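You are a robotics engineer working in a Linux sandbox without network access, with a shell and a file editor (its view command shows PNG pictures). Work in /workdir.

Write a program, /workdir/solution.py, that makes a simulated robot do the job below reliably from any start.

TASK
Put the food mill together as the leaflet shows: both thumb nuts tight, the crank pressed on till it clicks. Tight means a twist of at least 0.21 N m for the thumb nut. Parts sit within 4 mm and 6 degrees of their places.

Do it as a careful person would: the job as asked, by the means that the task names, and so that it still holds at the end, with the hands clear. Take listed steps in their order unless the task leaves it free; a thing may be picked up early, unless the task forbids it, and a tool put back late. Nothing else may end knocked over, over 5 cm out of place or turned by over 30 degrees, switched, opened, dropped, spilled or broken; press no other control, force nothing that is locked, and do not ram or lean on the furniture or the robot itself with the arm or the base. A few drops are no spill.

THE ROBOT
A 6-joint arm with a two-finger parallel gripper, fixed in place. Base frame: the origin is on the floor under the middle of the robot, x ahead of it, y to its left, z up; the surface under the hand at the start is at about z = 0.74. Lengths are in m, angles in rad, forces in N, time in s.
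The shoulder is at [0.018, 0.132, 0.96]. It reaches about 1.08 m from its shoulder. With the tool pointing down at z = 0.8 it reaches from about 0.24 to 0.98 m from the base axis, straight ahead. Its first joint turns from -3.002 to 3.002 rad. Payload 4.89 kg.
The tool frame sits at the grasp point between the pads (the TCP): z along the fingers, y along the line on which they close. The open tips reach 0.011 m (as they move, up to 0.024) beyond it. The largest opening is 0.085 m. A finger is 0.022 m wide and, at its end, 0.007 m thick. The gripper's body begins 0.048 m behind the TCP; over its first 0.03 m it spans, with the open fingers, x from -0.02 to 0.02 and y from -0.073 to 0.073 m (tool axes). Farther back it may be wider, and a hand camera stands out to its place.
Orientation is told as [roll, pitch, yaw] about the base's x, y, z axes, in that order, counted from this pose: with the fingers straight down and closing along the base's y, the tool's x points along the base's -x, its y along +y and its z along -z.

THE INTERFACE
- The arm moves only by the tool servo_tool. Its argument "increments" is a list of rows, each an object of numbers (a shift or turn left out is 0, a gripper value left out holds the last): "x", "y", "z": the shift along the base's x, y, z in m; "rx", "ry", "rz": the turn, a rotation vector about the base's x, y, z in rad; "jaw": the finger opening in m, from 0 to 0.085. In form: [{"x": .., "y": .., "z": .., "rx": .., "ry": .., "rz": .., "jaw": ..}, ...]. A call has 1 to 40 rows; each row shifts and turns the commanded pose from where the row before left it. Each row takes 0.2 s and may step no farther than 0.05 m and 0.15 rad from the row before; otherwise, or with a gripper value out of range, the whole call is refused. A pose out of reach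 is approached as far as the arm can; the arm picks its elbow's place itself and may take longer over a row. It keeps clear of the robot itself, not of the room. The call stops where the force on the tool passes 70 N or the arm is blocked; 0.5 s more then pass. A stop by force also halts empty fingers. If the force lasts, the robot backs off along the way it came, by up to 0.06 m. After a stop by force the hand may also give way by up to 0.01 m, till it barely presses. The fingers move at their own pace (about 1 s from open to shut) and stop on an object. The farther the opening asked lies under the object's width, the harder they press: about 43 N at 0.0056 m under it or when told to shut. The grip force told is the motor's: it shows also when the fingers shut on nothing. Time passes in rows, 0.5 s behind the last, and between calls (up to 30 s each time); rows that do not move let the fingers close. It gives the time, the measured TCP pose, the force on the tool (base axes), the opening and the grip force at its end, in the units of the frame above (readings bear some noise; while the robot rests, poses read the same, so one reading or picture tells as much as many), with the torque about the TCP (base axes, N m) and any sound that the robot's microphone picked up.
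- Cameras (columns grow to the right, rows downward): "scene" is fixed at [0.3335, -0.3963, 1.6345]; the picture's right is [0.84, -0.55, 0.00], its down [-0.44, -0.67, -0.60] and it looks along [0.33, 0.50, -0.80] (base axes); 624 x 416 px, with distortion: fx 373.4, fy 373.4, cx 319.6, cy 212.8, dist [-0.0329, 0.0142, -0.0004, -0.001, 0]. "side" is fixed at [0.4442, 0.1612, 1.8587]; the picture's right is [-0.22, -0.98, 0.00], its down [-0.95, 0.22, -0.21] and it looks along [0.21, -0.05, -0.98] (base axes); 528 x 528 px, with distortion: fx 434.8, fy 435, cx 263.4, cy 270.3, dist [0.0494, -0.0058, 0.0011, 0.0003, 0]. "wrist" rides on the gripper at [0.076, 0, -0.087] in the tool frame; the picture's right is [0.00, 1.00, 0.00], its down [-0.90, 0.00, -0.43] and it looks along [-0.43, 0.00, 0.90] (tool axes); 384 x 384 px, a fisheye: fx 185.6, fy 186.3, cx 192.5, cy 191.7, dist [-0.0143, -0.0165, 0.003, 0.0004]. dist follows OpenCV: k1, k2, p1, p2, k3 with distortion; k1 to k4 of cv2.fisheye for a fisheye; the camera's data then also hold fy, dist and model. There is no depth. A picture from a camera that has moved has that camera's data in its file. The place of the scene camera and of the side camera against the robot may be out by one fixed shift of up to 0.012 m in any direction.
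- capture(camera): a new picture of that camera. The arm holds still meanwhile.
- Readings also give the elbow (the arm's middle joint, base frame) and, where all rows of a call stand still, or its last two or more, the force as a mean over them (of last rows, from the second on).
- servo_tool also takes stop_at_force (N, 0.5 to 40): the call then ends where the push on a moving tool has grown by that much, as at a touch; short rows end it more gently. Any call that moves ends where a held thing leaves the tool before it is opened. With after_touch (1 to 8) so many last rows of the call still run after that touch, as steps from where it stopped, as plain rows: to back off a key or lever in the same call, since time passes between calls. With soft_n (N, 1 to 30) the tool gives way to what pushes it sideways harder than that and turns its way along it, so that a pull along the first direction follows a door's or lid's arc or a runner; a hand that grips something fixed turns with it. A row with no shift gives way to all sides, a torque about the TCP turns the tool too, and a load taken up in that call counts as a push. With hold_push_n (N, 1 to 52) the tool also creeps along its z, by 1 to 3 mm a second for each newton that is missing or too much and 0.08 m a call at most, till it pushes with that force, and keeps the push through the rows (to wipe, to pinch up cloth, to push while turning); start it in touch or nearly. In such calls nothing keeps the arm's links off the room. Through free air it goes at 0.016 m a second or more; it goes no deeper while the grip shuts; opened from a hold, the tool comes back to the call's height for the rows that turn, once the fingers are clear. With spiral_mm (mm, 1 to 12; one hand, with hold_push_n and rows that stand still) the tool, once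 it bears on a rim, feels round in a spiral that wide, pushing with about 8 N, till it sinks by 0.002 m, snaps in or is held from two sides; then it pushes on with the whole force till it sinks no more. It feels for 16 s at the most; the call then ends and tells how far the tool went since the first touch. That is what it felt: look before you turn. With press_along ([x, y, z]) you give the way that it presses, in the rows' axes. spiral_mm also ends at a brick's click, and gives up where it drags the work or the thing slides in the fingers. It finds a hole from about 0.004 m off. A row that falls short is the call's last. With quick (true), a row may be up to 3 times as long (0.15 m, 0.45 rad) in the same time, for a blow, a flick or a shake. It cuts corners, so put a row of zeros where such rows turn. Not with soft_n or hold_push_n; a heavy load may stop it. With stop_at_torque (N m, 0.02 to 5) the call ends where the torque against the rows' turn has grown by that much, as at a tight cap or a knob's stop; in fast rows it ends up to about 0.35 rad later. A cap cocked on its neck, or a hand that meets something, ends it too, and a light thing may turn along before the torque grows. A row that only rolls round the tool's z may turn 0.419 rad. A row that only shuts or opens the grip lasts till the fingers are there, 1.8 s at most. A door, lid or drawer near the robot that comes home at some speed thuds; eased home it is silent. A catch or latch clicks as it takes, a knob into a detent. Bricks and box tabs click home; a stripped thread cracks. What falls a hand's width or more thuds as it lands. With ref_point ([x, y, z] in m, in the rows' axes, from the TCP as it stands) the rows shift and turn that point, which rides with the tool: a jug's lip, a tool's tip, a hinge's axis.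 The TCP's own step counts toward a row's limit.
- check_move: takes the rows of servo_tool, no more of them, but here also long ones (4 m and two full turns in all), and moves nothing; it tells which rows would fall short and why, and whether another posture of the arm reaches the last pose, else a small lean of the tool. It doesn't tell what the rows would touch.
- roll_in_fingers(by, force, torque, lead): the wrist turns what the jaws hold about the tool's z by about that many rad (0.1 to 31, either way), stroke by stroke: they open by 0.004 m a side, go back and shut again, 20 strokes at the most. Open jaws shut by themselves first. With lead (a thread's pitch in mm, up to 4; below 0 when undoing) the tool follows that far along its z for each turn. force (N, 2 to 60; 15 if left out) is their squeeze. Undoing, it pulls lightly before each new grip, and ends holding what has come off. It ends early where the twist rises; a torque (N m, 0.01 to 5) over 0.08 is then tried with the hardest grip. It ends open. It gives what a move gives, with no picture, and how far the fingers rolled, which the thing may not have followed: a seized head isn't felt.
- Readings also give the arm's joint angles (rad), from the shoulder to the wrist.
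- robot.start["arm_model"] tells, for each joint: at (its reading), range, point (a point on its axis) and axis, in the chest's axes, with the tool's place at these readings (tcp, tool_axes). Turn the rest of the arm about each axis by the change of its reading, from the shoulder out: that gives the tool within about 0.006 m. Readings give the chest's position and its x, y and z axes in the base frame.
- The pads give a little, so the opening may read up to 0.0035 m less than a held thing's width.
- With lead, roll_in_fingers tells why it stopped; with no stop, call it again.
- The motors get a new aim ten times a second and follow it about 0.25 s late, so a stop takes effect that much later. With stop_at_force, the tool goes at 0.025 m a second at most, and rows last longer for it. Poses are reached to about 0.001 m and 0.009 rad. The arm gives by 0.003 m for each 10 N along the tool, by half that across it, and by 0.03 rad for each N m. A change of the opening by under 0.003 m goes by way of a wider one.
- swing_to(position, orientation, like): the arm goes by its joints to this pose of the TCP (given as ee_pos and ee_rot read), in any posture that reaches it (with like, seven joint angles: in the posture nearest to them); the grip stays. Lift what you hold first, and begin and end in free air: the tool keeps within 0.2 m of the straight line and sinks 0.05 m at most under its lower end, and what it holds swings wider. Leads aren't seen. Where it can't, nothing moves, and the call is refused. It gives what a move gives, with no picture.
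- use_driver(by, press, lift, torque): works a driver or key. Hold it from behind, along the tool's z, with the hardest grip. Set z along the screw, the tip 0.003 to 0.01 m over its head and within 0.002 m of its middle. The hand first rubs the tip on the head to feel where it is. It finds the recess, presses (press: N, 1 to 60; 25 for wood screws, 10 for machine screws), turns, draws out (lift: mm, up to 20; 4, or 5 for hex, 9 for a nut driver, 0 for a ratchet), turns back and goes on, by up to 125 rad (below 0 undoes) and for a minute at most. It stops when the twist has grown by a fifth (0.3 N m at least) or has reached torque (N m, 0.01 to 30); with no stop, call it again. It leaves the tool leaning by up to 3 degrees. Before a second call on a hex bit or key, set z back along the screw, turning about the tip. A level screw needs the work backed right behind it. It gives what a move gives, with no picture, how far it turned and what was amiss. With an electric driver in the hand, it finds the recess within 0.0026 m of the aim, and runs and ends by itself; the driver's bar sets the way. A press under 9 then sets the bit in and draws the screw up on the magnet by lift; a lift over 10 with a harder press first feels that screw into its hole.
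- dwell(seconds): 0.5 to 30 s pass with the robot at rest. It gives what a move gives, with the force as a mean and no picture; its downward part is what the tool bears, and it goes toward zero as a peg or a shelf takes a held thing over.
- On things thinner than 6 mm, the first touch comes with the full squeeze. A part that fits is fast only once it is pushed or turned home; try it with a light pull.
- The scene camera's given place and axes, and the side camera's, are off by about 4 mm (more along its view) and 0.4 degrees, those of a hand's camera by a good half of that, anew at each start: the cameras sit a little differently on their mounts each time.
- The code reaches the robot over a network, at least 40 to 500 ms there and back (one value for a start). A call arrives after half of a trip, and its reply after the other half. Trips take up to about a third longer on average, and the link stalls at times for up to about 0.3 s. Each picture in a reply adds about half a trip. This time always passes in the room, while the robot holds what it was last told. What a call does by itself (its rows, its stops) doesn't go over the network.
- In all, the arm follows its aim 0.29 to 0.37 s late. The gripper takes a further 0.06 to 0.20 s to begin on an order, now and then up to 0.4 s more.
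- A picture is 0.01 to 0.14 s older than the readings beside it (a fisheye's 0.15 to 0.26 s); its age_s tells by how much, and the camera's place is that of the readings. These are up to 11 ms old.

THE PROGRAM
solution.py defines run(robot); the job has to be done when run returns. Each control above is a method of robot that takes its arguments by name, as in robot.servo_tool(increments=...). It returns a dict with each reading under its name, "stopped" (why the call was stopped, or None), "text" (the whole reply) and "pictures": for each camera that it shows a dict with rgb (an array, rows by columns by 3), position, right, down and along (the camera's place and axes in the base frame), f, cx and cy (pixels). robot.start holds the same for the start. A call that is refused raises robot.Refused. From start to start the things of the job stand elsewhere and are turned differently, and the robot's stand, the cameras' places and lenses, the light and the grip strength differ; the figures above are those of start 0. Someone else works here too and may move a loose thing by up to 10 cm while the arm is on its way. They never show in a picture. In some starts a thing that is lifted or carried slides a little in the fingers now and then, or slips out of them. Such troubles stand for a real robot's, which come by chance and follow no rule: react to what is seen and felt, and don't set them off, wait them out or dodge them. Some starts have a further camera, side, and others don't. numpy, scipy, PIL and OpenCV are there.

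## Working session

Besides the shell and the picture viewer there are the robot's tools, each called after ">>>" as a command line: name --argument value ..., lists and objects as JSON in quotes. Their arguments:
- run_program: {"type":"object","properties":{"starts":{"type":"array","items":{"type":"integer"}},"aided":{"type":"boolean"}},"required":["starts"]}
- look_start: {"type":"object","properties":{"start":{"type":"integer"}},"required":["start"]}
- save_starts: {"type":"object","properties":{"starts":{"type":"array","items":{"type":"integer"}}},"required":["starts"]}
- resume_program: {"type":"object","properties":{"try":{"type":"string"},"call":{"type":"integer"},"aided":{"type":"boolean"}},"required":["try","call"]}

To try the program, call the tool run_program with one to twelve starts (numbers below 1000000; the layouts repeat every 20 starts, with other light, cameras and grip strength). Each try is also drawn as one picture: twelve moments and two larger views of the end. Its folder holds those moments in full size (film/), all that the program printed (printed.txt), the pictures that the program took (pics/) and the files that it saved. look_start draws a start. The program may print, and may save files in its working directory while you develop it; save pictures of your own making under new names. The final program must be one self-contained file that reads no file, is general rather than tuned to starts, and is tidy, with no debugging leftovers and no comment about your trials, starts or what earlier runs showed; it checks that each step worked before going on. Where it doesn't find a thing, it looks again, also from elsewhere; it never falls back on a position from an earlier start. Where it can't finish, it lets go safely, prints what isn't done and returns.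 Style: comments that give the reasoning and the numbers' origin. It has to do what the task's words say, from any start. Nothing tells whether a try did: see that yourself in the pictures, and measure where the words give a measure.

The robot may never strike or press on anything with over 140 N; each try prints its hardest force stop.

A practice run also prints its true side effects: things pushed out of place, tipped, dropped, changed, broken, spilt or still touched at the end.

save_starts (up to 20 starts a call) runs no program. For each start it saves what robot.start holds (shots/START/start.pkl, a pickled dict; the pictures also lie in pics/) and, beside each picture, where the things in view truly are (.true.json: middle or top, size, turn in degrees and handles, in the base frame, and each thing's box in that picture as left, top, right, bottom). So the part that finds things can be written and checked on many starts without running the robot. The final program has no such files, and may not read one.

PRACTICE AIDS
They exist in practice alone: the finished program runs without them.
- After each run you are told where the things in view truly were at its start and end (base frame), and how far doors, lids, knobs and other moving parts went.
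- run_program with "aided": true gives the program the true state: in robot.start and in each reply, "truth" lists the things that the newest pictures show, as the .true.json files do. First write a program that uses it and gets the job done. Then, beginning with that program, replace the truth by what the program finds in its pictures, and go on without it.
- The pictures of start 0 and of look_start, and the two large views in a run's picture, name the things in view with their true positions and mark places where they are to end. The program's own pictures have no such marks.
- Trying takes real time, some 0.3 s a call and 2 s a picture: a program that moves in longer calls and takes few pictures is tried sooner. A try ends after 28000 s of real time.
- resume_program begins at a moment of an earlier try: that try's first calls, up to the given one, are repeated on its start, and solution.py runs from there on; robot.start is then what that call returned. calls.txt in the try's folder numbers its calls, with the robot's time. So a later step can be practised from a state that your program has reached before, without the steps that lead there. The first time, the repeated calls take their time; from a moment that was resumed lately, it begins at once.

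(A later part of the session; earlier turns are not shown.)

```bash
cd /workdir; python3 -c "
import json,pickle,collections,numpy as np
np.set_printoptions(precision=3,suppress=True,linewidth=200)
for s in range(20):
    d=pickle.load(open(f'shots/{s}/start.pkl','rb'))
    m=d['arm_model']
    print(s,d['ee_pos'],d['ee_rot'],d['chest position'][2],d['joint angles'],m['point'][0],[(c,p['position'].round(2).tolist(),int(p['f'])) for c,p in d['pictures'].items() if c!='wrist'],d['pictures']['wrist']['f'],d['pictures']['wrist']['position']-d['ee_pos'],d['pictures']['wrist']['along'])
names={}
for s in range(20):
    for c in ['scene','side','wrist']:
        for t in json.load(open(f'shots/{s}/pics/000_{c}.true.json'))['things']:
            names.setdefault(t['name'],(s,t))
for n in list(names)[8:]: print(names[n])
"
```

```text
0 [0.3704, 0.239, 1.0569] [0.0, 0.0, 0.0] 0.96 [0.307, -0.281, 0.0, 2.03, 1.749, 1.571, 0.307] [0.06, 0.0, 0.0] [('scene', [0.33, -0.4, 1.63], 373), ('side', [0.44, 0.16, 1.86], 434)] 185.6 [-0.076 -0.     0.086] [ 0.43  -0.001 -0.903]
1 [0.4604, -0.1932, 1.0009] [-0.002, 0.0, 0.0] 0.96 [-0.756, -0.099, 0.0, 2.037, 1.937, 1.571, -0.756] [0.06, 0.0, 0.0] [('scene', [0.35, -0.71, 1.37], 464), ('side', [0.62, -0.01, 1.82], 532)] 185.6 [-0.076  0.     0.086] [ 0.43  -0.002 -0.903]
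2 [0.5521, 0.136, 1.0045] [0.0, 0.0, 0.0] 0.96 [0.003, 0.061, 0.0, 1.869, 1.93, 1.571, 0.003] [0.06, 0.0, 0.0] [('scene', [0.34, -1.09, 1.73], 543), ('side', [0.42, -0.4, 1.82], 514)] 185.6 [-0.076 -0.     0.086] [ 0.43  -0.001 -0.903]
3 [0.5592, 0.304, 0.9934] [0.0, -0.002, 0.002] 0.96 [0.316, 0.241, 0.0, 1.688, 1.93, 1.571, 0.316] [0.06, 0.0, 0.0] [('scene', [0.17, -0.46, 1.55], 543), ('side', [0.17, -0.11, 2.15], 712)] 185.6 [-0.076  0.     0.086] [ 0.433 -0.002 -0.901]
4 [0.4328, -0.4761, 1.0153] [0.0, 0.0, 0.0] 0.9601 [-1.129, 0.271, 0.0, 1.59, 1.861, 1.571, -1.129] [0.06, 0.0, 0.0] [('scene', [0.28, 0.49, 1.64], 417), ('side', [0.48, -0.1, 1.89], 525)] 185.6 [-0.076  0.     0.086] [ 0.431 -0.002 -0.903]
5 [0.556, 0.0714, 1.0318] [0.0, 0.0, 0.0] 0.9601 [-0.127, 0.016, 0.0, 1.841, 1.859, 1.571, -0.127] [0.06, 0.0, 0.0] [('scene', [0.29, -0.7, 1.44], 427), ('side', [0.26, -0.23, 2.13], 657)] 185.6 [-0.076  0.     0.086] [ 0.43   0.    -0.903]
6 [0.5594, 0.0359, 1.0113] [0.0, 0.0, 0.0] 0.9599 [-0.199, 0.03, 0.0, 1.881, 1.913, 1.571, -0.199] [0.06, 0.0, 0.0] [('scene', [0.24, 0.66, 1.67], 521), ('side', [0.04, 0.3, 2.12], 712)] 185.6 [-0.076 -0.     0.086] [ 0.429  0.001 -0.903]
7 [0.418, 0.2965, 1.0386] [0.0, 0.002, 0.0] 0.96 [0.4, -0.077, 0.0, 1.913, 1.836, 1.571, 0.4] [0.06, 0.0, 0.0] [('scene', [0.06, -0.46, 1.95], 509), ('side', [0.37, 0.2, 1.85], 411)] 185.6 [-0.075  0.     0.086] [ 0.429 -0.001 -0.903]
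8 [0.4587, -0.0441, 1.0083] [0.0, 0.0, 0.0] 0.96 [-0.45, -0.222, 0.0, 2.115, 1.894, 1.571, -0.45] [0.06, 0.0, 0.0] [('scene', [0.49, -0.67, 1.54], 424), ('side', [0.26, -0.22, 2.11], 670)] 185.6 [-0.076  0.     0.086] [ 0.43   0.    -0.903]
9 [0.6252, -0.069, 1.0039] [0.0, 0.0, 0.0] 0.9598 [-0.36, 0.199, 0.0, 1.712, 1.911, 1.571, -0.36] [0.06, 0.0, 0.0] [('scene', [0.15, 0.62, 1.63], 520), ('side', [0.15, 0.25, 2.15], 693)] 185.6 [-0.075  0.     0.086] [ 0.43   0.    -0.903]
10 [0.3608, -0.2635, 1.0467] [0.0, 0.0, 0.0] 0.9599 [-1.061, -0.253, 0.0, 2.037, 1.784, 1.571, -1.061] [0.06, 0.0, 0.0] [('scene', [0.12, 0.47, 1.65], 468), ('side', [0.33, -0.24, 1.86], 495)] 185.6 [-0.076  0.     0.086] [ 0.429 -0.    -0.903]
11 [0.5321, 0.1754, 1.0227] [0.0, 0.0, 0.0] 0.9601 [0.087, 0.03, 0.0, 1.854, 1.881, 1.571, 0.087] [0.06, 0.0, 0.0] [('scene', [0.28, -0.62, 1.57], 425), ('side', [0.41, 0.04, 1.89], 430)] 185.6 [-0.076  0.     0.086] [ 0.43  -0.    -0.903]
12 [0.4533, 0.3786, 1.0917] [0.0, 0.0, 0.0] 0.96 [0.518, 0.096, 0.0, 1.602, 1.696, 1.571, 0.518] [0.06, 0.0, 0.0] [('scene', [0.25, -0.67, 1.93], 508), ('side', [0.35, 0.02, 1.85], 418)] 185.6 [-0.076  0.     0.086] [ 0.43  -0.002 -0.903]
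13 [0.3553, 0.2551, 1.0721] [0.0, 0.0, 0.0] 0.96 [0.363, -0.29, 0.0, 1.997, 1.707, 1.571, 0.363] [0.06, 0.0, 0.0] [('scene', [0.38, -0.6, 1.63], 384), ('side', [0.37, 0.32, 1.82], 528)] 185.6 [-0.075  0.     0.086] [ 0.431 -0.001 -0.902]
14 [0.544, 0.075, 1.0291] [0.0, 0.0, -0.002] 0.96 [-0.122, -0.009, 0.0, 1.874, 1.866, 1.571, -0.122] [0.06, 0.0, 0.0] [('scene', [0.3, -0.59, 1.38], 393), ('side', [0.43, 0.3, 1.82], 504)] 185.6 [-0.076 -0.001  0.086] [ 0.431  0.    -0.902]
15 [0.47, 0.2324, 1.0275] [0.0, 0.0, 0.0] 0.9602 [0.229, -0.054, 0.0, 1.922, 1.868, 1.571, 0.229] [0.06, 0.0, 0.0] [('scene', [0.38, -0.5, 1.64], 358), ('side', [0.15, 0.07, 2.13], 667)] 185.6 [-0.076  0.     0.086] [ 0.431 -0.001 -0.902]
16 [0.4371, -0.3639, 1.0964] [0.0, 0.0, 0.0] 0.9601 [-1.026, 0.042, 0.0, 1.648, 1.689, 1.571, -1.026] [0.06, 0.0, 0.0] [('scene', [0.28, 0.71, 1.71], 509), ('side', [0.26, 0.12, 1.9], 498)] 185.6 [-0.075  0.     0.086] [ 0.43  -0.001 -0.903]
17 [0.6131, 0.1931, 1.0593] [0.0, 0.0, 0.0] 0.9598 [0.105, 0.202, 0.0, 1.56, 1.763, 1.571, 0.105] [0.06, 0.0, 0.0] [('scene', [0.37, -0.32, 1.38], 432), ('side', [0.29, 0.36, 1.86], 463)] 185.6 [-0.076 -0.     0.086] [ 0.431  0.    -0.902]
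18 [0.2972, -0.3656, 1.027] [0.0, 0.0, 0.0] 0.96 [-1.307, -0.145, 0.0, 2.004, 1.861, 1.571, -1.307] [0.06, 0.0, 0.0] [('scene', [0.18, -0.55, 1.66], 413), ('side', [0.31, 0.04, 1.9], 489)] 185.6 [-0.076 -0.     0.086] [ 0.43  -0.    -0.903]
19 [0.4459, -0.2317, 1.0185] [0.0, 0.0, 0.0] 0.9598 [-0.843, -0.099, 0.0, 1.988, 1.888, 1.571, -0.843] [0.06, 0.0, 0.0] [('scene', [0.29, 0.66, 1.61], 499), ('side', [0.22, 0.33, 2.13], 672)] 185.6 [-0.075 -0.     0.086] [ 0.43   0.002 -0.903]
(1, {'name': 'mill parts board', 'centre': [0.725, -0.31, 0.754], 'size': [0.28, 0.33, 0.028], 'yaw': -90.0, 'tilt': 0, 'foot_top_z': [0.74, 0.768], 'box': [269, 246, 515, 429]})
(2, {'name': 'bowl board', 'centre': [0.695, 0.195, 0.745], 'size': [0.28, 0.33, 0.01], 'yaw': -92.0, 'tilt': 0, 'foot_top_z': [0.74, 0.75], 'box': [246, 150, 373, 215]})
(2, {'name': 'blue t-shirt', 'centre': [0.704, 0.46, 0.772], 'corners': [[0.66, 0.361, 0.742], [0.804, 0.531, 0.744], [0.755, 0.561, 0.744], [0.587, 0.413, 0.748]], 'top_z': 0.851, 'own_corners': [[0.7, 0.539, 0.741], [0.708, 0.467, 0.741], [0.606, 0.411, 0.741], [0.781, 0.515, 0.741]], 'lies_open': 0.2, 'neck': [0.682, 0.376, 0.745], 'box': [257, 102, 315, 151]})
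(3, {'name': 'food mill leaflet', 'centre': [0.912, 0.145, 0.873], 'size': [0.42, 0.193, 0.265], 'yaw': -90.0, 'tilt': 0, 'foot_top_z': [0.74, 1.005], 'box': [319, 24, 532, 248]})
(4, {'name': 'checked tea towel', 'centre': [0.63, -0.628, 0.766], 'corners': [[0.606, -0.713, 0.744], [0.721, -0.639, 0.741], [0.642, -0.56, 0.741], [0.535, -0.594, 0.741]], 'top_z': 0.809, 'own_corners': [[0.642, -0.56, 0.741], [0.535, -0.594, 0.741], [0.57, -0.688, 0.741], [0.655, -0.58, 0.778]], 'lies_open': 0.21, 'box': [434, 115, 482, 159]})
(9, {'name': 'long white dish', 'centre': [0.945, -0.23, 0.748], 'size': [0.29, 0.09, 0.016], 'yaw': -90.0, 'tilt': 0, 'foot_top_z': [0.74, 0.756], 'box': [344, 65, 430, 120]})
```

View /workdir/v/scene16.png

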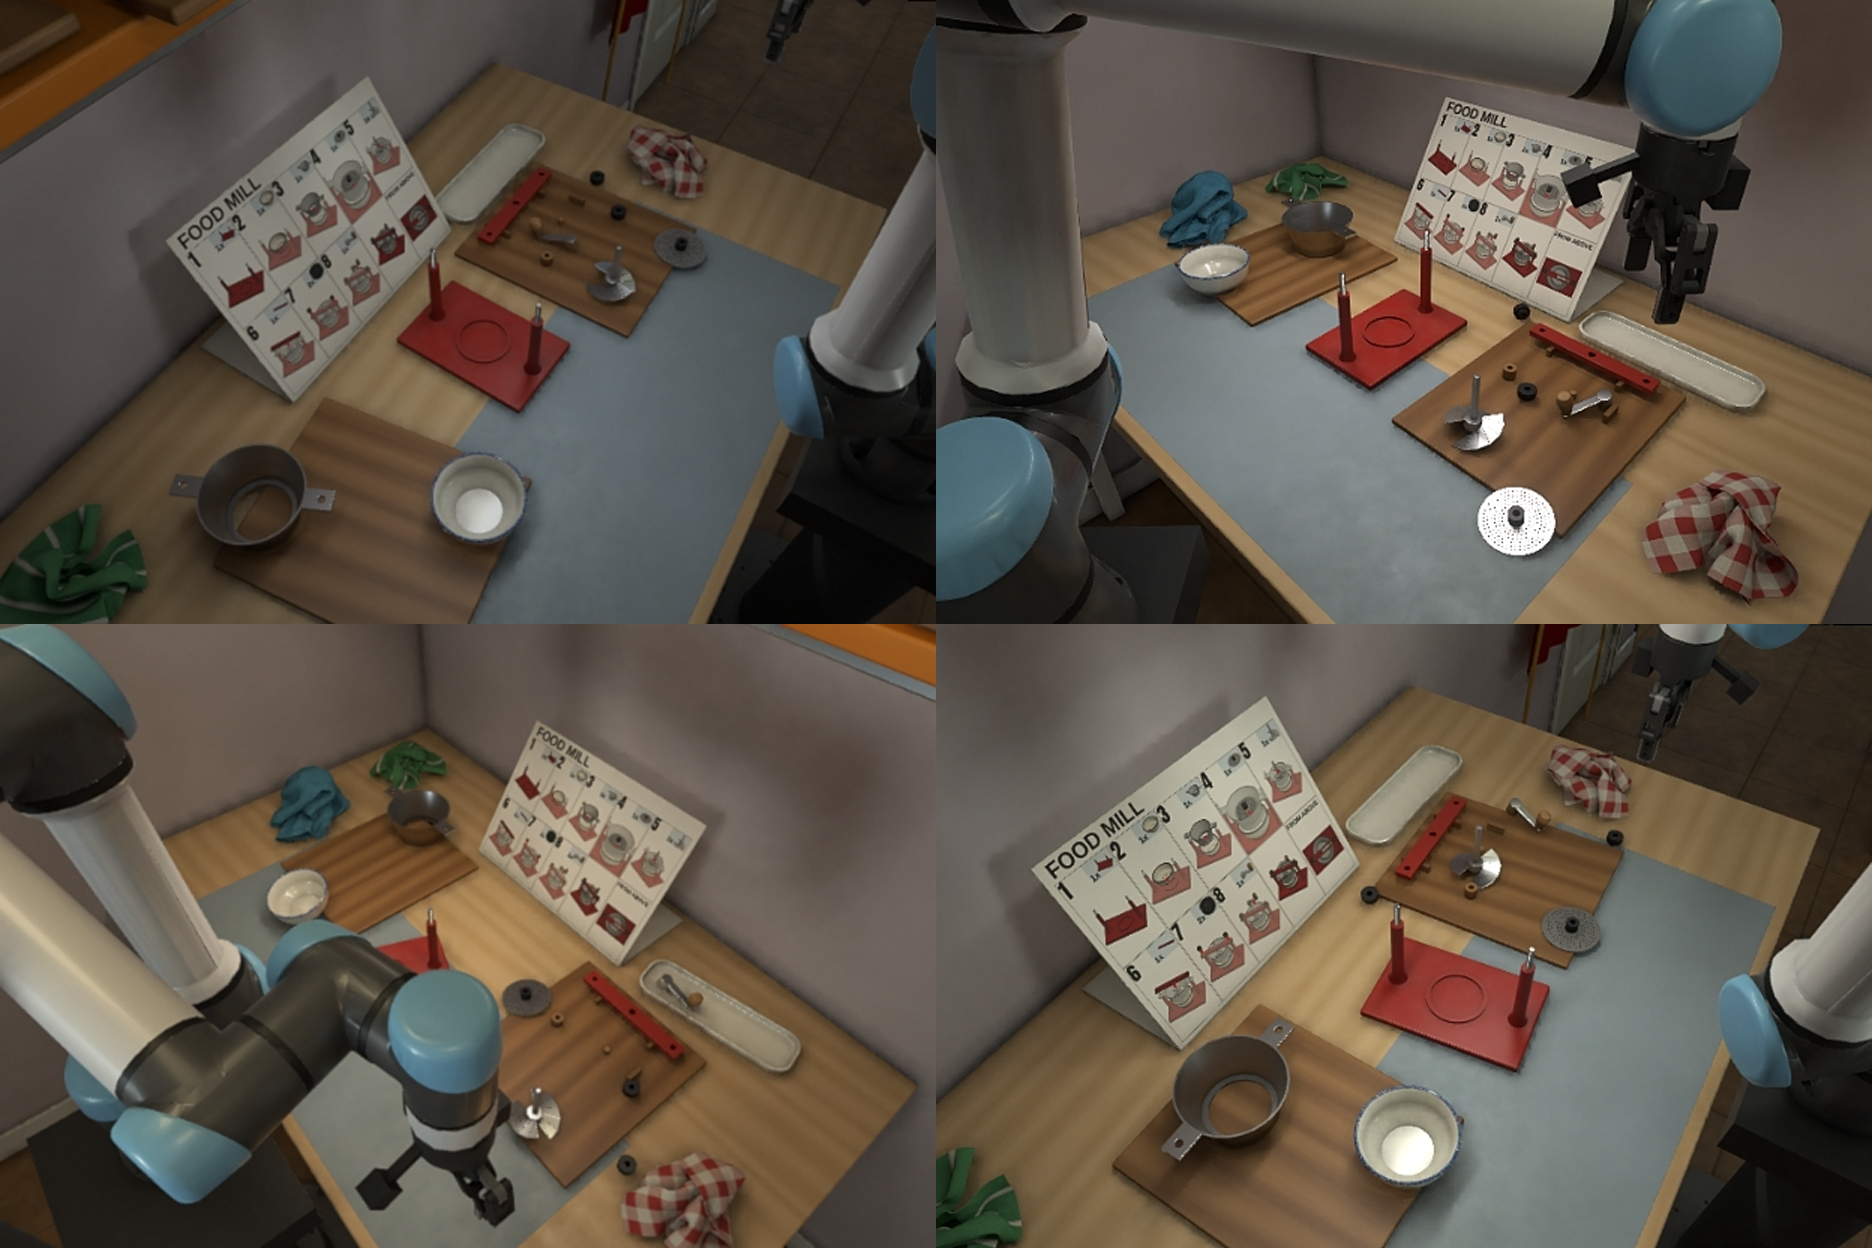

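```bash
mkdir -p /workdir/dev; cd /workdir/dev; cat > base0.py <<'EOF'
import time, os, sys, pickle
import numpy as np, cv2
from scipy.spatial.transform import Rotation as Rot
np.set_printoptions(precision=4, suppress=True, linewidth=200)
DOWN = np.diag([-1.0, 1.0, -1.0])
def rv(v): return Rot.from_rotvec(np.asarray(v, float)).as_matrix()
def tool(yaw=0, pitch=0, roll=0): return Rot.from_euler('xyz', [roll, pitch, yaw]).as_matrix() @ DOWN
class Arm:
    def __init__(s, robot):
        s.r = robot; s.take(robot.start); s.shots = []
    def take(s, d):
        if 'ee_pos' in d:
            s.d = d; s.p = np.array(d['ee_pos']); s.R = Rot.from_euler('xyz', d['ee_rot']).as_matrix() @ DOWN
        return d
    def rows(s, p, R, step=0.04, turn=0.12):
        dp = np.asarray(p) - s.p; dr = Rot.from_matrix(R @ s.R.T).as_rotvec()
        n = int(max(1, np.ceil(np.linalg.norm(dp) / step), np.ceil(np.linalg.norm(dr) / turn)))
        return [dict(zip(('x', 'y', 'z', 'rx', 'ry', 'rz'), map(float, np.r_[dp, dr] / n))) for _ in range(n)]
    def go(s, p, R=None, jaw=None, step=0.04, **kw):
        rows = s.rows(p, s.R if R is None else R, step)
        if jaw is not None: rows[0]['jaw'] = jaw
        for i in range(0, len(rows), 40):
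            d = s.take(s.r.servo_tool(increments=rows[i:i + 40], **kw))
            if d['stopped']: print('STOP', d['stopped']); break
        return d
    def jaw(s, w, n=1):
        return s.take(s.r.servo_tool(increments=[{'jaw': w}] * n))
    def shot(s, cam='wrist', tag=''):
        d = s.r.capture(camera=cam); pic = dict(d['pictures'][cam]); pic.update(tag=tag, p=s.p, R=s.R, truth=d.get('truth'), cam=cam, jaw=s.d['grip_width'])
        s.shots.append(pic); return d
    def save(s): pickle.dump(s.shots, open('shots.pkl', 'wb'))
    def say(s, t=''):
        d = s.d; print(t, d['time_s'], s.p, d['ee_rot'], d['wrist_force'], d['ft_torque'], d['grip_width'], d['grasp_force'], d['stopped'] or '')
    def look(s, target, dist, yaw, pitch=0.0, tag=''):
        R = tool(yaw, pitch)
        p = np.asarray(target) - R @ (np.array([0.076, 0, -0.087]) + dist * np.array([-0.43, 0, 0.903]))
        s.go(p, R); return s.shot(tag=tag)
EOF
cat > e1.py <<'EOF'
def run(robot):
    print(os.getcwd(), os.listdir('.'), [m for m in dir(robot) if not m.startswith('_')])
    a = Arm(robot)
    t=time.time()
    d = a.go([0.6, 0.2, 1.1], tool(0, -0.5)); print(d['text'], list(d), list(d['pictures']), time.time()-t)
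    t=time.time()
    d = a.shot(); print(d['text'], list(d), time.time()-t)
    print(d.get('truth'))
    for y in (0.36, 0.28, 0.2, 0.12, 0.04):
        a.look([1.03, y, 0.92], 0.17, 0, -0.5, 'leaf'); a.say()
    for y in (0.04, 0.12, 0.2, 0.28, 0.36):
        a.look([0.955, y, 0.81], 0.17, 0, -0.5, 'leaf'); a.say()
    a.go([0.75, 0.3, 1.05], tool())
    a.save()
EOF
cat base0.py e1.py > ../solution.py; grep -h -o '"name": "food mill leaflet[^}]*' ../shots/*/pics/*.true.json | sort | uniq | head
```

```text
"name": "food mill leaflet", "centre": [0.912, 0.145, 0.873], "size": [0.42, 0.193, 0.265], "yaw": -90.0, "tilt": 0, "foot_top_z": [0.74, 1.005], "box": [218, 87, 439, 279]
"name": "food mill leaflet", "centre": [0.912, 0.145, 0.873], "size": [0.42, 0.193, 0.265], "yaw": -90.0, "tilt": 0, "foot_top_z": [0.74, 1.005], "box": [319, 24, 532, 248]
"name": "food mill leaflet", "centre": [0.912, 0.145, 0.873], "size": [0.42, 0.193, 0.265], "yaw": -90.0, "tilt": 0, "foot_top_z": [0.74, 1.005], "box": [44, 239, 219, 369]
"name": "food mill leaflet", "centre": [0.92, 0.145, 0.873], "size": [0.42, 0.193, 0.265], "yaw": -90.0, "tilt": 0, "foot_top_z": [0.74, 1.005], "box": [147, 236, 342, 361]
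"name": "food mill leaflet", "centre": [0.92, 0.145, 0.873], "size": [0.42, 0.193, 0.265], "yaw": -90.0, "tilt": 0, "foot_top_z": [0.74, 1.005], "box": [148, 31, 359, 198]
"name": "food mill leaflet", "centre": [0.92, 0.145, 0.873], "size": [0.42, 0.193, 0.265], "yaw": -90.0, "tilt": 0, "foot_top_z": [0.74, 1.005], "box": [55, 33, 268, 264]
```

```bash
cd /workdir/dev; cat > cam0.py <<'EOF'
import numpy as np, cv2, pickle, json
np.set_printoptions(precision=4, suppress=True, linewidth=200)
class Cam:
    def __init__(s, pic):
        s.pic=pic; s.rgb=pic['rgb']; s.c=np.array(pic['position'],float)
        R=np.array([pic['right'],pic['down'],pic['along']],float); u,_,v=np.linalg.svd(R); s.R=u@v
        s.f=np.array([pic['f'],pic.get('fy',pic['f'])]); s.o=np.array([pic['cx'],pic['cy']]); s.k=np.array(pic.get('dist',[0]*5),float); s.fish=pic.get('model')=='fisheye'
        s.K=np.array([[s.f[0],0,s.o[0]],[0,s.f[1],s.o[1]],[0,0,1]])
    def proj(s,P):
        q=(np.asarray(P,float)-s.c)@s.R.T; x,y,z=q[...,0],q[...,1],q[...,2]; k=s.k
        if s.fish:
            r=np.hypot(x,y)+1e-12; t=np.arctan2(r,z); t2=t*t
            g=t*(1+t2*(k[0]+t2*(k[1]+t2*(k[2]+t2*k[3]))))/r
            u,v=x*g,y*g
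        else:
            x=x/z;y=y/z;r2=x*x+y*y;g=1+r2*(k[0]+r2*(k[1]+r2*k[4]))
            u=x*g+2*k[2]*x*y+k[3]*(r2+2*x*x); v=y*g+k[2]*(r2+2*y*y)+2*k[3]*x*y
        return np.stack([u,v],-1)*s.f+s.o
    def ray(s,uv):
        uv=np.asarray(uv,float); sh=uv.shape[:-1]; uv=uv.reshape(-1,2); k=s.k
        if s.fish:
            m=(uv-s.o)/s.f; d=np.hypot(*m.T)+1e-12; t=d.copy()
            for _ in range(12):
                t2=t*t; t=d/(1+t2*(k[0]+t2*(k[1]+t2*(k[2]+t2*k[3]))))
            q=np.c_[m*(np.sin(t)/d)[:,None],np.cos(t)]
        else:
            m=cv2.undistortPoints(uv[:,None],s.K,k)[:,0]; q=np.c_[m,np.ones(len(m))]; q/=np.linalg.norm(q,axis=1)[:,None]
        return (q@s.R).reshape(*sh,3)
    def hit(s,uv,z):
        r=s.ray(uv); return s.c+r*((z-s.c[2])/r[...,2])[...,None]
def start(s): return pickle.load(open(f'/workdir/shots/{s}/start.pkl','rb'))
def truth(s):
    seen={}
    import glob
    for f in glob.glob(f'/workdir/shots/{s}/pics/*.true.json'):
        for t in json.load(open(f))['things']: seen[(t['name'],tuple(t['centre']))]=t
    return list(seen.values())
def grid(ims,n,scale=1):
    ims=[cv2.resize(i,None,fx=scale,fy=scale,interpolation=cv2.INTER_CUBIC) for i in ims]
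    h=max(i.shape[0] for i in ims); w=max(i.shape[1] for i in ims)
    out=np.zeros((h*((len(ims)+n-1)//n),w*n,3),np.uint8)
    for k,i in enumerate(ims): out[k//n*h:k//n*h+i.shape[0],k%n*w:k%n*w+i.shape[1]]=i
    return out
def put(name,rgb): cv2.imwrite(f'/workdir/v/{name}.png',np.ascontiguousarray(rgb[...,::-1]))
EOF
python3 -c "
from cam0 import *
c=Cam(start(0)['pictures']['scene']); print(c.hit(np.array([[487,191],[608,306],[670,268],[914,465],[466,82]])/1.5,0.74), c.hit(np.array([[545,70],[696,178]])/1.5,1.005))
c=Cam(start(3)['pictures']['scene']); print(c.hit((np.array([[1415,845],[1615,990],[1700,930]])-[936,624])/1.5,0.74), c.hit((np.array([[1493,662],[1732,787]])-[936,624])/1.5,1.005))
"
```

```text
[[ 0.9251  0.4736  0.74  ]
 [ 0.9359  0.0465  0.74  ]
 [ 1.1167  0.0521  0.74  ]
 [ 1.1463 -0.4997  0.74  ]
 [ 1.1416  0.9091  0.74  ]] [[1.0676 0.4708 1.005 ]
 [1.0744 0.0462 1.005 ]]
[[ 0.8188  0.3568  0.74  ]
 [ 0.8306 -0.0548  0.74  ]
 [ 1.0149 -0.054   0.74  ]] [[ 0.9658  0.3574  1.005 ]
 [ 0.9671 -0.0578  1.005 ]]
```

```bash
cd /workdir/dev; sed -i 's/(0.36, 0.28, 0.2, 0.12, 0.04)/(0.425,0.343,0.26,0.177,0.095)/; s/(0.04, 0.12, 0.2, 0.28, 0.36)/(0.095,0.177,0.26,0.343,0.425)/; s/\[1.03, y, 0.92\], 0.17/[1.005, y, 0.885], 0.16/; s/\[0.955, y, 0.81\], 0.17/[0.945, y, 0.77], 0.16/' e1.py; sed -i 's/\[1.005, y, 0.885\]/[1.035, y, 0.945]/; s/\[0.945, y, 0.77\]/[0.972, y, 0.825]/' e1.py; cat base0.py e1.py > ../solution.py
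```

```text
(no output)
```

>>> run_program --starts '[0]' --aided true

```text
start 0: the program ran to its end; ended at 22 s after 23 calls; force stops 0; side effects: none; picture: runs/002_start0/film.png
truly, at the start (base frame, m): mill stand middle [0.605, 0.195, 0.823], turned 13.0 degrees; pulp bowl middle [0.578, 0.412, 0.776], turned 54.0 degrees; mill hopper middle [0.778, 0.493, 0.782], turned -88.0 degrees; sieve disc middle [0.573, 0.012, 0.759], turned -16.0 degrees; mill rotor middle [0.513, -0.196, 0.788], turned -105.0 degrees; bridge bar middle [0.84, -0.113, 0.769], turned -91.0 degrees; thumb nut middle [0.698, -0.26, 0.751], turned 34.0 degrees; thumb nut middle [0.753, -0.148, 0.758], turned -143.0 degrees; mill crank middle [0.976, -0.136, 0.766], turned 42.0 degrees
truly, at the end (base frame, m): mill stand middle [0.605, 0.195, 0.823], turned 13.0 degrees; pulp bowl middle [0.578, 0.412, 0.776], turned 54.0 degrees; mill hopper middle [0.778, 0.493, 0.782], turned -88.0 degrees; sieve disc middle [0.573, 0.012, 0.759], turned -16.0 degrees; mill rotor middle [0.513, -0.196, 0.788], turned -105.0 degrees; bridge bar middle [0.84, -0.113, 0.769], turned -91.0 degrees; thumb nut middle [0.698, -0.26, 0.751], turned 34.0 degrees; thumb nut middle [0.753, -0.148, 0.758], turned -143.0 degrees; mill crank middle [0.976, -0.136, 0.766], turned 42.0 degrees; food mill leaflet middle [1.008, 0.248, 0.873], turned -89.0 degrees; bowl board middle [0.698, 0.49, 0.745], turned -88.0 degrees
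, 'elbow', "joints allow a turn about the tool's z of", 'chest position', 'chest axes', 'truth', 'pictures'] [] 1.6310515403747559
taken ['stopped', 'text', 'taken', 'truth', 'pictures'] 0.9137887954711914
[{'name': 'mill stand', 'centre': [0.605, 0.195, 0.823], 'size': [0.23, 0.15, 0.166], 'yaw': 13.0, 'tilt': 0, 'foot_top_z': [0.74, 0.906]}, {'name': 'pulp bowl', 'centre': [0.578, 0.412, 0.776], 'size': [0.124, 0.124, 0.053], 'yaw': 54.0, 'tilt': 0, 'foot_top_z': [0.75, 0.803]}, {'name': 'mill hopper', 'centre': [0.778, 0.493, 0.782], 'size': [0.21, 0.135, 0.065], 'yaw': -88.0, 'tilt': 0, 'foot_top_z': [0.75, 0.815]}, {'name': 'sieve disc', 'centre': [0.573, 0.012, 0.759], 'size': [0.089, 0.089, 0.018], 'yaw': -16.0, 'tilt': 0, 'foot_top_z': [0.75, 0.768]}, {'name': 'mill rotor', 'centre': [0.513, -0.196, 0.788], 'size': [0.082, 0.081, 0.099], 'yaw': -105.0, 'tilt': 13, 'foot_top_z': [0.731, 0.846]}, {'name': 'bridge bar', 'centre': [0.84, -0.113, 0.769], 'size': [0.21, 0.028, 0.01], 'yaw': -91.0, 'tilt': 0, 'foot_top_z': [0.764, 0.774]}, {'name': 'thumb nut', 'centre': [0.698, -0.26, 0.751], 'size': [0.028, 0.028, 0.017], 'yaw': 34.0, 'tilt': 16, 'foot_top_z': [0.737, 0.764]}, {'name': 'thumb nut', 'centre': [0.753, -0.148, 0.758], 'size': [0.028, 0.028, 0.017], 'yaw': -143.0, 'tilt': 0, 'foot_top_z': [0.75, 0.767]}, {'name': 'mill crank', 'centre': [0.976, -0.136, 0.766], 'size': [0.081, 0.024, 0.056], 'yaw': 42.0, 'tilt': 16, 'foot_top_z': [0.728, 0.804]}]
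 5.2 [0.9693 0.3997 1.0089] [0.004, -0.508, -0.004] [0.1, -0.1, -0.3] [0.02, -0.04, -0.03] 0.0851 0.0 
 6.3 [0.9752 0.3897 1.0072] [0.004, -0.51, -0.004] [-0.1, 0.0, -0.5] [0.0, -0.02, -0.04] 0.0851 0.1 
 7.9 [1.0145 0.2586 0.9955] [0.0, -0.496, 0.007] [0.0, 0.6, -0.9] [0.01, -0.02, 0.02] 0.0851 0.1 
 9.2 [1.0142 0.1804 0.9983] [0.007, -0.502, -0.005] [-0.5, -0.4, 0.4] [0.02, -0.02, 0.04] 0.0851 0.1 
 10.8 [1.0133 0.0924 1.0006] [-0.005, -0.499, -0.002] [0.2, 1.5, -0.8] [0.01, -0.01, -0.04] 0.0851 0.1 
 12.3 [0.9497 0.096  0.8782] [-0.005, -0.501, 0.007] [0.2, 0.1, 0.0] [-0.03, 0.0, -0.01] 0.0851 0.0 
 13.7 [0.9524 0.1768 0.8775] [0.003, -0.503, -0.005] [0.4, 0.5, -0.6] [0.0, -0.02, 0.0] 0.0851 0.1 
 15.1 [0.9499 0.2605 0.8794] [-0.002, -0.496, -0.002] [-0.3, 0.2, 0.4] [0.03, -0.03, -0.02] 0.0851 0.0 
 17.4 [0.9523 0.3427 0.8805] [0.0, -0.497, 0.007] [-0.4, 0.7, 0.3] [-0.01, 0.0, 0.01] 0.0851 0.0 
 18.7 [0.9495 0.4248 0.8778] [0.004, -0.505, -0.005] [-0.5, 1.0, -0.8] [-0.03, 0.01, 0.01] 0.0851 0.1
```

```bash
cd /workdir; ls -R runs/002_start0 | head -40 | tr '\n' ' '; cut -c1-600 runs/002_start0/printed.txt | head -18; head -5 runs/002_start0/calls.txt | cut -c1-300; cd dev; python3 -c "
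from cam0 import *
S=pickle.load(open('../runs/002_start0/shots.pkl','rb'))
ims=[s['rgb'][70:290,90:295] for s in S[1:6]+S[6:][::-1]]
put('a',grid(ims,5,1.9))
"
```

```text
runs/002_start0: calls.txt film film.png pics printed.txt shots.pkl solution.py  runs/002_start0/film: 00_0s.png 01_0s.png 02_5s.png 03_5s.png 04_5s.png 05_11s.png 06_11s.png 07_17s.png 08_17s.png 09_17s.png 10_22s.png 11_22s.png  runs/002_start0/pics: 000_scene.json 000_scene.png 000_side.json 000_side.png 000_wrist.json 000_wrist.png 002_wrist.json 002_wrist.png 005_wrist.json 005_wrist.png 007_wrist.json 007_wrist.png 009_wrist.json 009_wrist.png 011_wrist.json 011_wrist.png /workdir/runs/002_start0 ['.link', 'solution.py', 'printed.txt', 'pics'] ['Refused', 'start']
time_s: 1.9
ee_pos: [0.6004, 0.2009, 1.101]
ee_rot: [-0.003, -0.498, 0.002]
wrist_force: [-0.1, 0.5, 0.3]
ft_torque: [-0.02, -0.02, 0.0]
grip_width: 0.0851
grasp_force: 0.1
joint angles: [0.154, -0.026, 0.0, 1.904, 2.37, 1.646, 0.134]
elbow: [0.0476, 0.006, 1.3851]
joints allow a turn about the tool's z of: [2.793, -3.142]
chest position: [0.0, 0.0001, 0.96]
chest axes: [[1.0, 0.0, 0.0], [0.0, 1.0, 0.0], [0.0, 0.0, 1.0]] ['stopped', 'text', 'time_s', 'ee_pos', 'ee_rot', 'wrist_force', 'ft_torque', 'grip_width', 'grasp_force', 'joint angles', 'elbow', "joints allow a turn about the tool's z of", 'chest position', 'chest axes', 'truth', 'pictures'] [] 1.6310515403747559
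taken ['stopped', 'text', 'taken', 'truth', 'pictures'] 0.9137887954711914
[{'name': 'mill stand', 'centre': [0.605, 0.195, 0.823], 'size': [0.23, 0.15, 0.166], 'yaw': 13.0, 'tilt': 0, 'foot_top_z': [0.74, 0.906]}, {'name': 'pulp bowl', 'centre': [0.578, 0.412, 0.776], 'size': [0.124, 0.124, 0.053], 'yaw': 54.0, 'tilt': 0, 'foot_top_z': [0.75, 0.803]}, {'name': 'mill hopper', 'centre': [0.778, 0.493, 0.782], 'size': [0.21, 0.135, 0.065], 'yaw': -88.0, 'tilt': 0, 'foot_top_z': [0.75, 0.815]}, {'name': 'sieve disc', 'centre': [0.573, 0.012, 0.759], 'size': [0.089, 0.089, 0.018], 'yaw': -16.0, 'tilt': 0, 'foot_top_z': [0.75, 0.768]}, {'name': 'mill rotor', 'centre': [0.
 5.2 [0.9693 0.3997 1.0089] [0.004, -0.508, -0.004] [0.1, -0.1, -0.3] [0.02, -0.04, -0.03] 0.0851 0.0 
 6.3 [0.9752 0.3897 1.0072] [0.004, -0.51, -0.004] [-0.1, 0.0, -0.5] [0.0, -0.02, -0.04] 0.0851 0.1 
 7.9 [1.0145 0.2586 0.9955] [0.0, -0.496, 0.007] [0.0, 0.6, -0.9] [0.01, -0.02, 0.02] 0.0851 0.1 
1 1.9 s servo_tool
2 1.9 s capture
3 5.2 s servo_tool
4 5.2 s capture
5 6.3 s servo_tool
```

View /workdir/v/a.png

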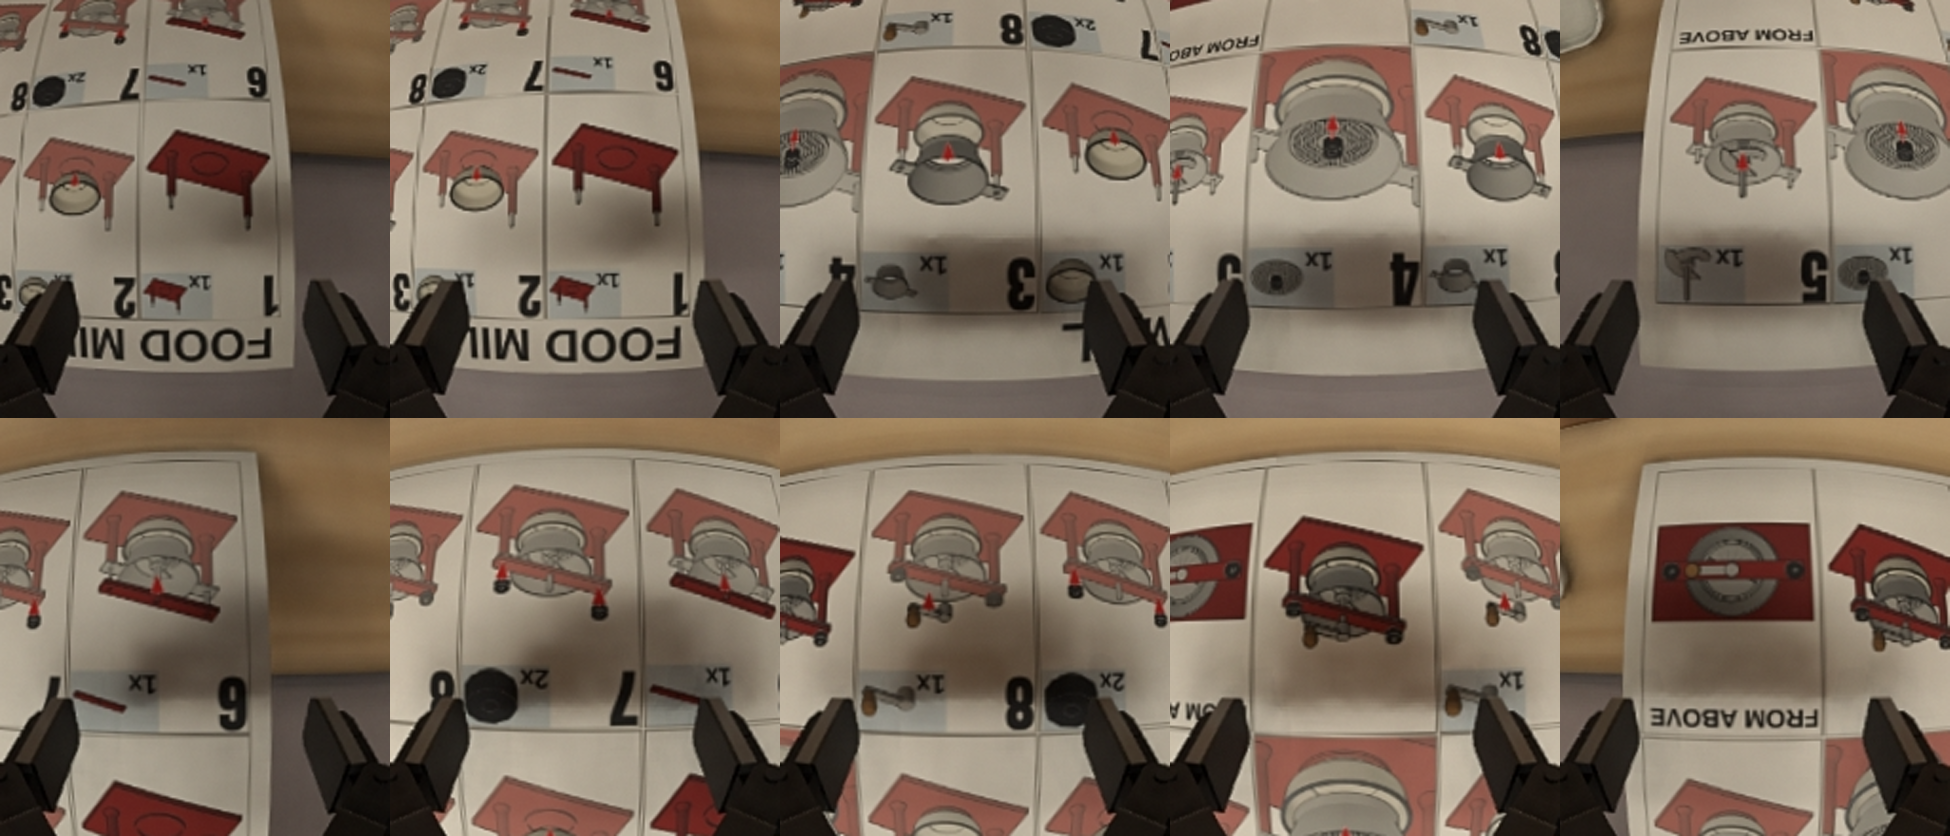

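```bash
cd /workdir/dev; cat > e2.py <<'EOF'
def run(robot):
    a = Arm(robot)
    T = robot.start['truth']
    for t in T:
        n = t['name']; c = np.array(t['centre'])
        if n not in ('mill stand','pulp bowl','mill hopper','sieve disc','mill rotor','bridge bar','thumb nut','mill crank'): continue
        top = t['foot_top_z'][1]
        a.go([a.p[0], a.p[1], 0.98], tool()); a.go([c[0], c[1], 0.98], tool())
        for yaw in (-1.2, 0, 1.2):
            a.go([c[0], c[1], top + 0.022], tool(yaw)); a.shot(tag=n)
        R = tool(0)
        a.go([c[0] + 0.05, c[1], top + 0.03], tool(0, 0.25 if c[0]<0.75 else 0)); a.shot(tag=n)
        for yaw in ((1.3, 0.4) if c[1] < 0.1 else (-1.3, -0.4)):
            a.go([c[0], c[1], top + 0.02], tool(yaw, -0.4)); a.shot(tag=n)
    a.go([a.p[0], a.p[1], 0.98], tool())
    a.save()
EOF
cat base0.py e2.py > ../solution.py; python3 -c "
from cam0 import *
S=pickle.load(open('../runs/002_start0/shots.pkl','rb'))
ims=[S[i]['rgb'][95:190,130:255][::-1,::-1] for i in (3,4,5,10,9,8,7,6)]
put('a',grid(ims,4,3.8))
"
```

```text
(no output)
```

>>> run_program --starts '[1,6]' --aided true

```text
start 1: the program ran to its end; ended at 213 s after 127 calls; force stops 1, the hardest at 83 N; side effects: none; picture: runs/003_start1/film.png
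truly, at the start (base frame, m): mill stand middle [0.705, -0.005, 0.823], turned -90.0 degrees; pulp bowl middle [0.588, 0.315, 0.776], turned 74.0 degrees; mill hopper middle [0.795, 0.245, 0.782], turned 103.0 degrees; sieve disc middle [0.609, -0.223, 0.759], turned -12.0 degrees; mill rotor middle [0.745, -0.235, 0.804], turned 180.0 degrees; bridge bar middle [0.85, -0.31, 0.769], turned -90.0 degrees; thumb nut middle [0.751, -0.153, 0.748], turned -51.0 degrees; thumb nut middle [0.586, -0.324, 0.758], turned 115.0 degrees; mill crank middle [0.857, -0.08, 0.762], turned -105.0 degrees; mill parts board middle [0.725, -0.31, 0.754], turned -90.0 degrees
truly, at the end (base frame, m): mill stand middle [0.693, -0.015, 0.823], turned -98.0 degrees; pulp bowl middle [0.588, 0.315, 0.776], turned 74.0 degrees; mill hopper middle [0.795, 0.245, 0.782], turned 103.0 degrees; sieve disc middle [0.608, -0.224, 0.759], turned -12.0 degrees; mill rotor middle [0.743, -0.237, 0.804], turned 180.0 degrees; bridge bar middle [0.849, -0.311, 0.769], turned -90.0 degrees; thumb nut middle [0.751, -0.154, 0.748], turned -50.0 degrees; thumb nut middle [0.585, -0.326, 0.758], turned 115.0 degrees; mill crank middle [0.857, -0.08, 0.762], turned -105.0 degrees; food mill leaflet middle [1.02, -0.005, 0.873], turned -90.0 degrees; mill parts board middle [0.724, -0.311, 0.754], turned -90.0 degrees; long white dish middle [0.945, -0.38, 0.748], turned -90.0 degrees
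STOP stopped in row 10: the force on the tool passed its limit at 83 N (the readings are from after the stop); the commanded pose is now the measured one

start 6: the program ran to its end; ended at 214 s after 127 calls; force stops 0; side effects: none; picture: runs/003_start6/film.png
truly, at the start (base frame, m): mill stand middle [0.492, 0.184, 0.823], turned -180.0 degrees; pulp bowl middle [0.552, 0.365, 0.776], turned 72.0 degrees; mill hopper middle [0.72, 0.461, 0.782], turned -89.0 degrees; sieve disc middle [0.441, 0.014, 0.754], turned 161.0 degrees; mill rotor middle [0.695, 0.147, 0.789], turned -6.0 degrees; bridge bar middle [0.75, -0.16, 0.769], turned -90.0 degrees; thumb nut middle [0.47, -0.17, 0.758], turned 127.0 degrees; thumb nut middle [0.684, -0.159, 0.758], turned -152.0 degrees; mill crank middle [0.642, 0.011, 0.752], turned -30.0 degrees; mill parts board middle [0.625, -0.16, 0.754], turned -90.0 degrees; food mill leaflet middle [0.92, 0.145, 0.873], turned -90.0 degrees
truly, at the end (base frame, m): mill stand middle [0.492, 0.184, 0.823], turned -180.0 degrees; pulp bowl middle [0.552, 0.365, 0.776], turned 72.0 degrees; mill hopper middle [0.72, 0.461, 0.782], turned -89.0 degrees; sieve disc middle [0.441, 0.014, 0.754], turned 161.0 degrees; mill rotor middle [0.695, 0.147, 0.789], turned -6.0 degrees; bridge bar middle [0.75, -0.16, 0.769], turned -90.0 degrees; thumb nut middle [0.47, -0.17, 0.758], turned 127.0 degrees; thumb nut middle [0.684, -0.159, 0.758], turned -152.0 degrees; mill crank middle [0.642, 0.011, 0.752], turned -30.0 degrees; mill parts board middle [0.625, -0.16, 0.754], turned -90.0 degrees; food mill leaflet middle [0.92, 0.145, 0.873], turned -90.0 degrees; long white dish middle [0.845, -0.23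, 0.748], turned -90.0 degrees
```

View /workdir/v/a.png

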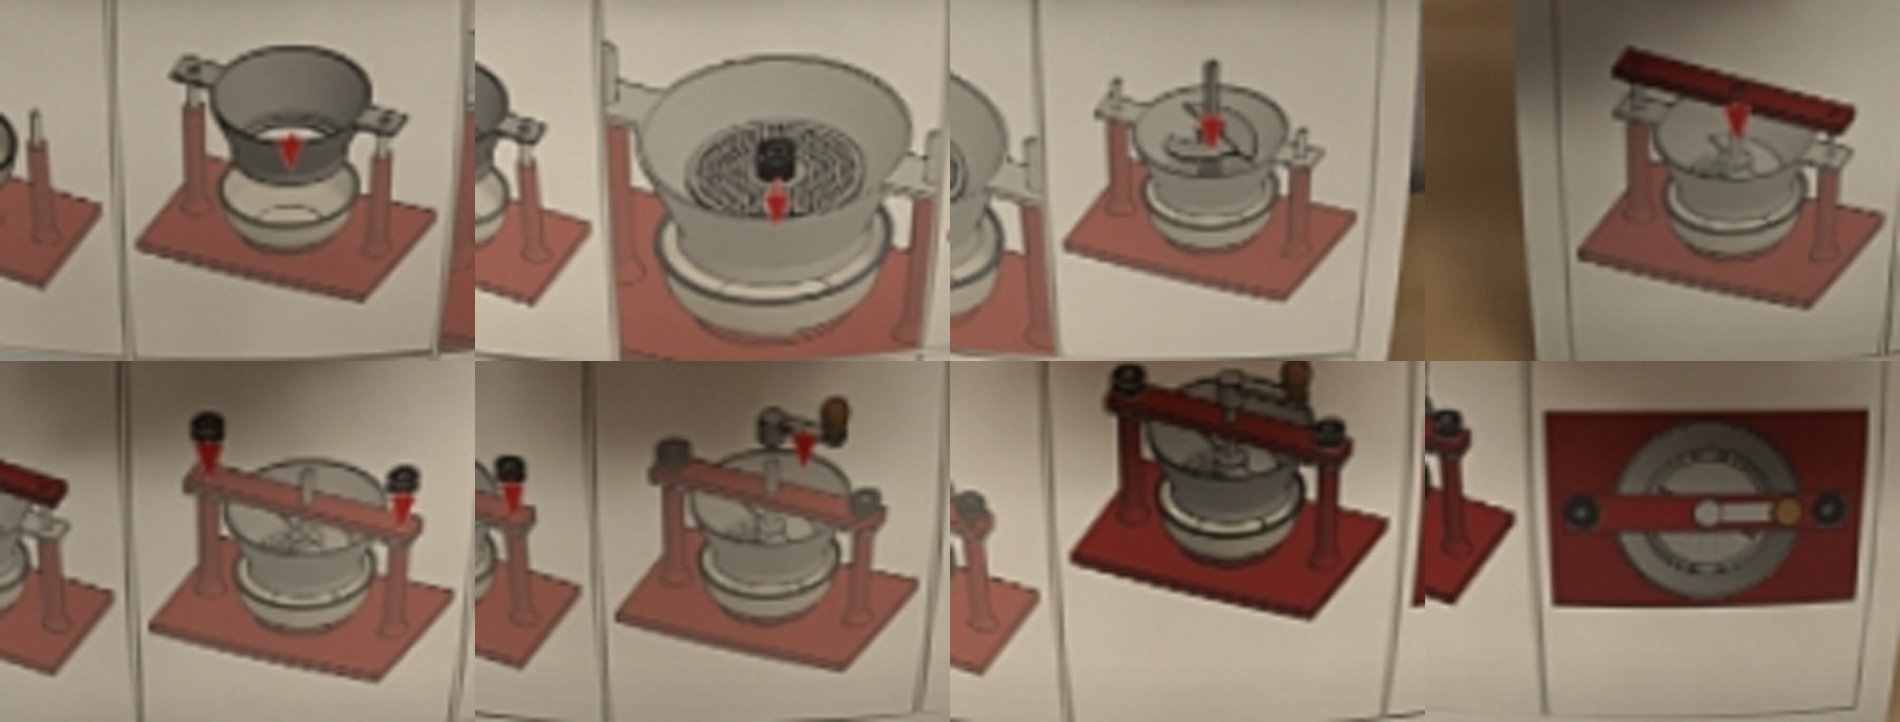

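```bash
cd /workdir/dev; cat >> cam0.py <<'EOF'
def zoom(cam,P,half,n=300):
    """virtual pinhole view centred on P, world z up, +-half metres"""
    z=np.asarray(P,float)-cam.c; D=np.linalg.norm(z); z/=D
    x=np.cross(z,[0,0,1.]); x/=np.linalg.norm(x); y=np.cross(z,x)
    g=(np.arange(n)-(n-1)/2)/n*2*half
    W=np.asarray(P)+g[None,:,None]*x+g[:,None,None]*y
    uv=cam.proj(W).astype(np.float32)
    im=cv2.remap(cam.rgb,uv[...,0],uv[...,1],cv2.INTER_CUBIC)
    return Cam(dict(rgb=im,position=cam.c,right=x,down=y,along=z,f=D*n/2/half,cx=(n-1)/2,cy=(n-1)/2))
def gam(im,g=0.6): return (255*(im/255.)**g).astype(np.uint8)
def near(s):
    L=[t for t in s['truth'] if t['name']==s['tag']]
    return min(L,key=lambda t:np.linalg.norm(np.array(t['centre'])-s['p']))
EOF
python3 -c "
from cam0 import *
S=pickle.load(open('../runs/003_start1/shots.pkl','rb'));S6=pickle.load(open('../runs/003_start6/shots.pkl','rb'))
H={'sieve disc':.055,'mill rotor':.065,'thumb nut':.025,'mill crank':.055}
ims=[gam(zoom(Cam(s),near(s)['centre'],H[s['tag']]).rgb) for s in S[18:30]+S[42:]+S6[48:]]
put('a',grid(ims,6))
"
```

```text
(no output)
```

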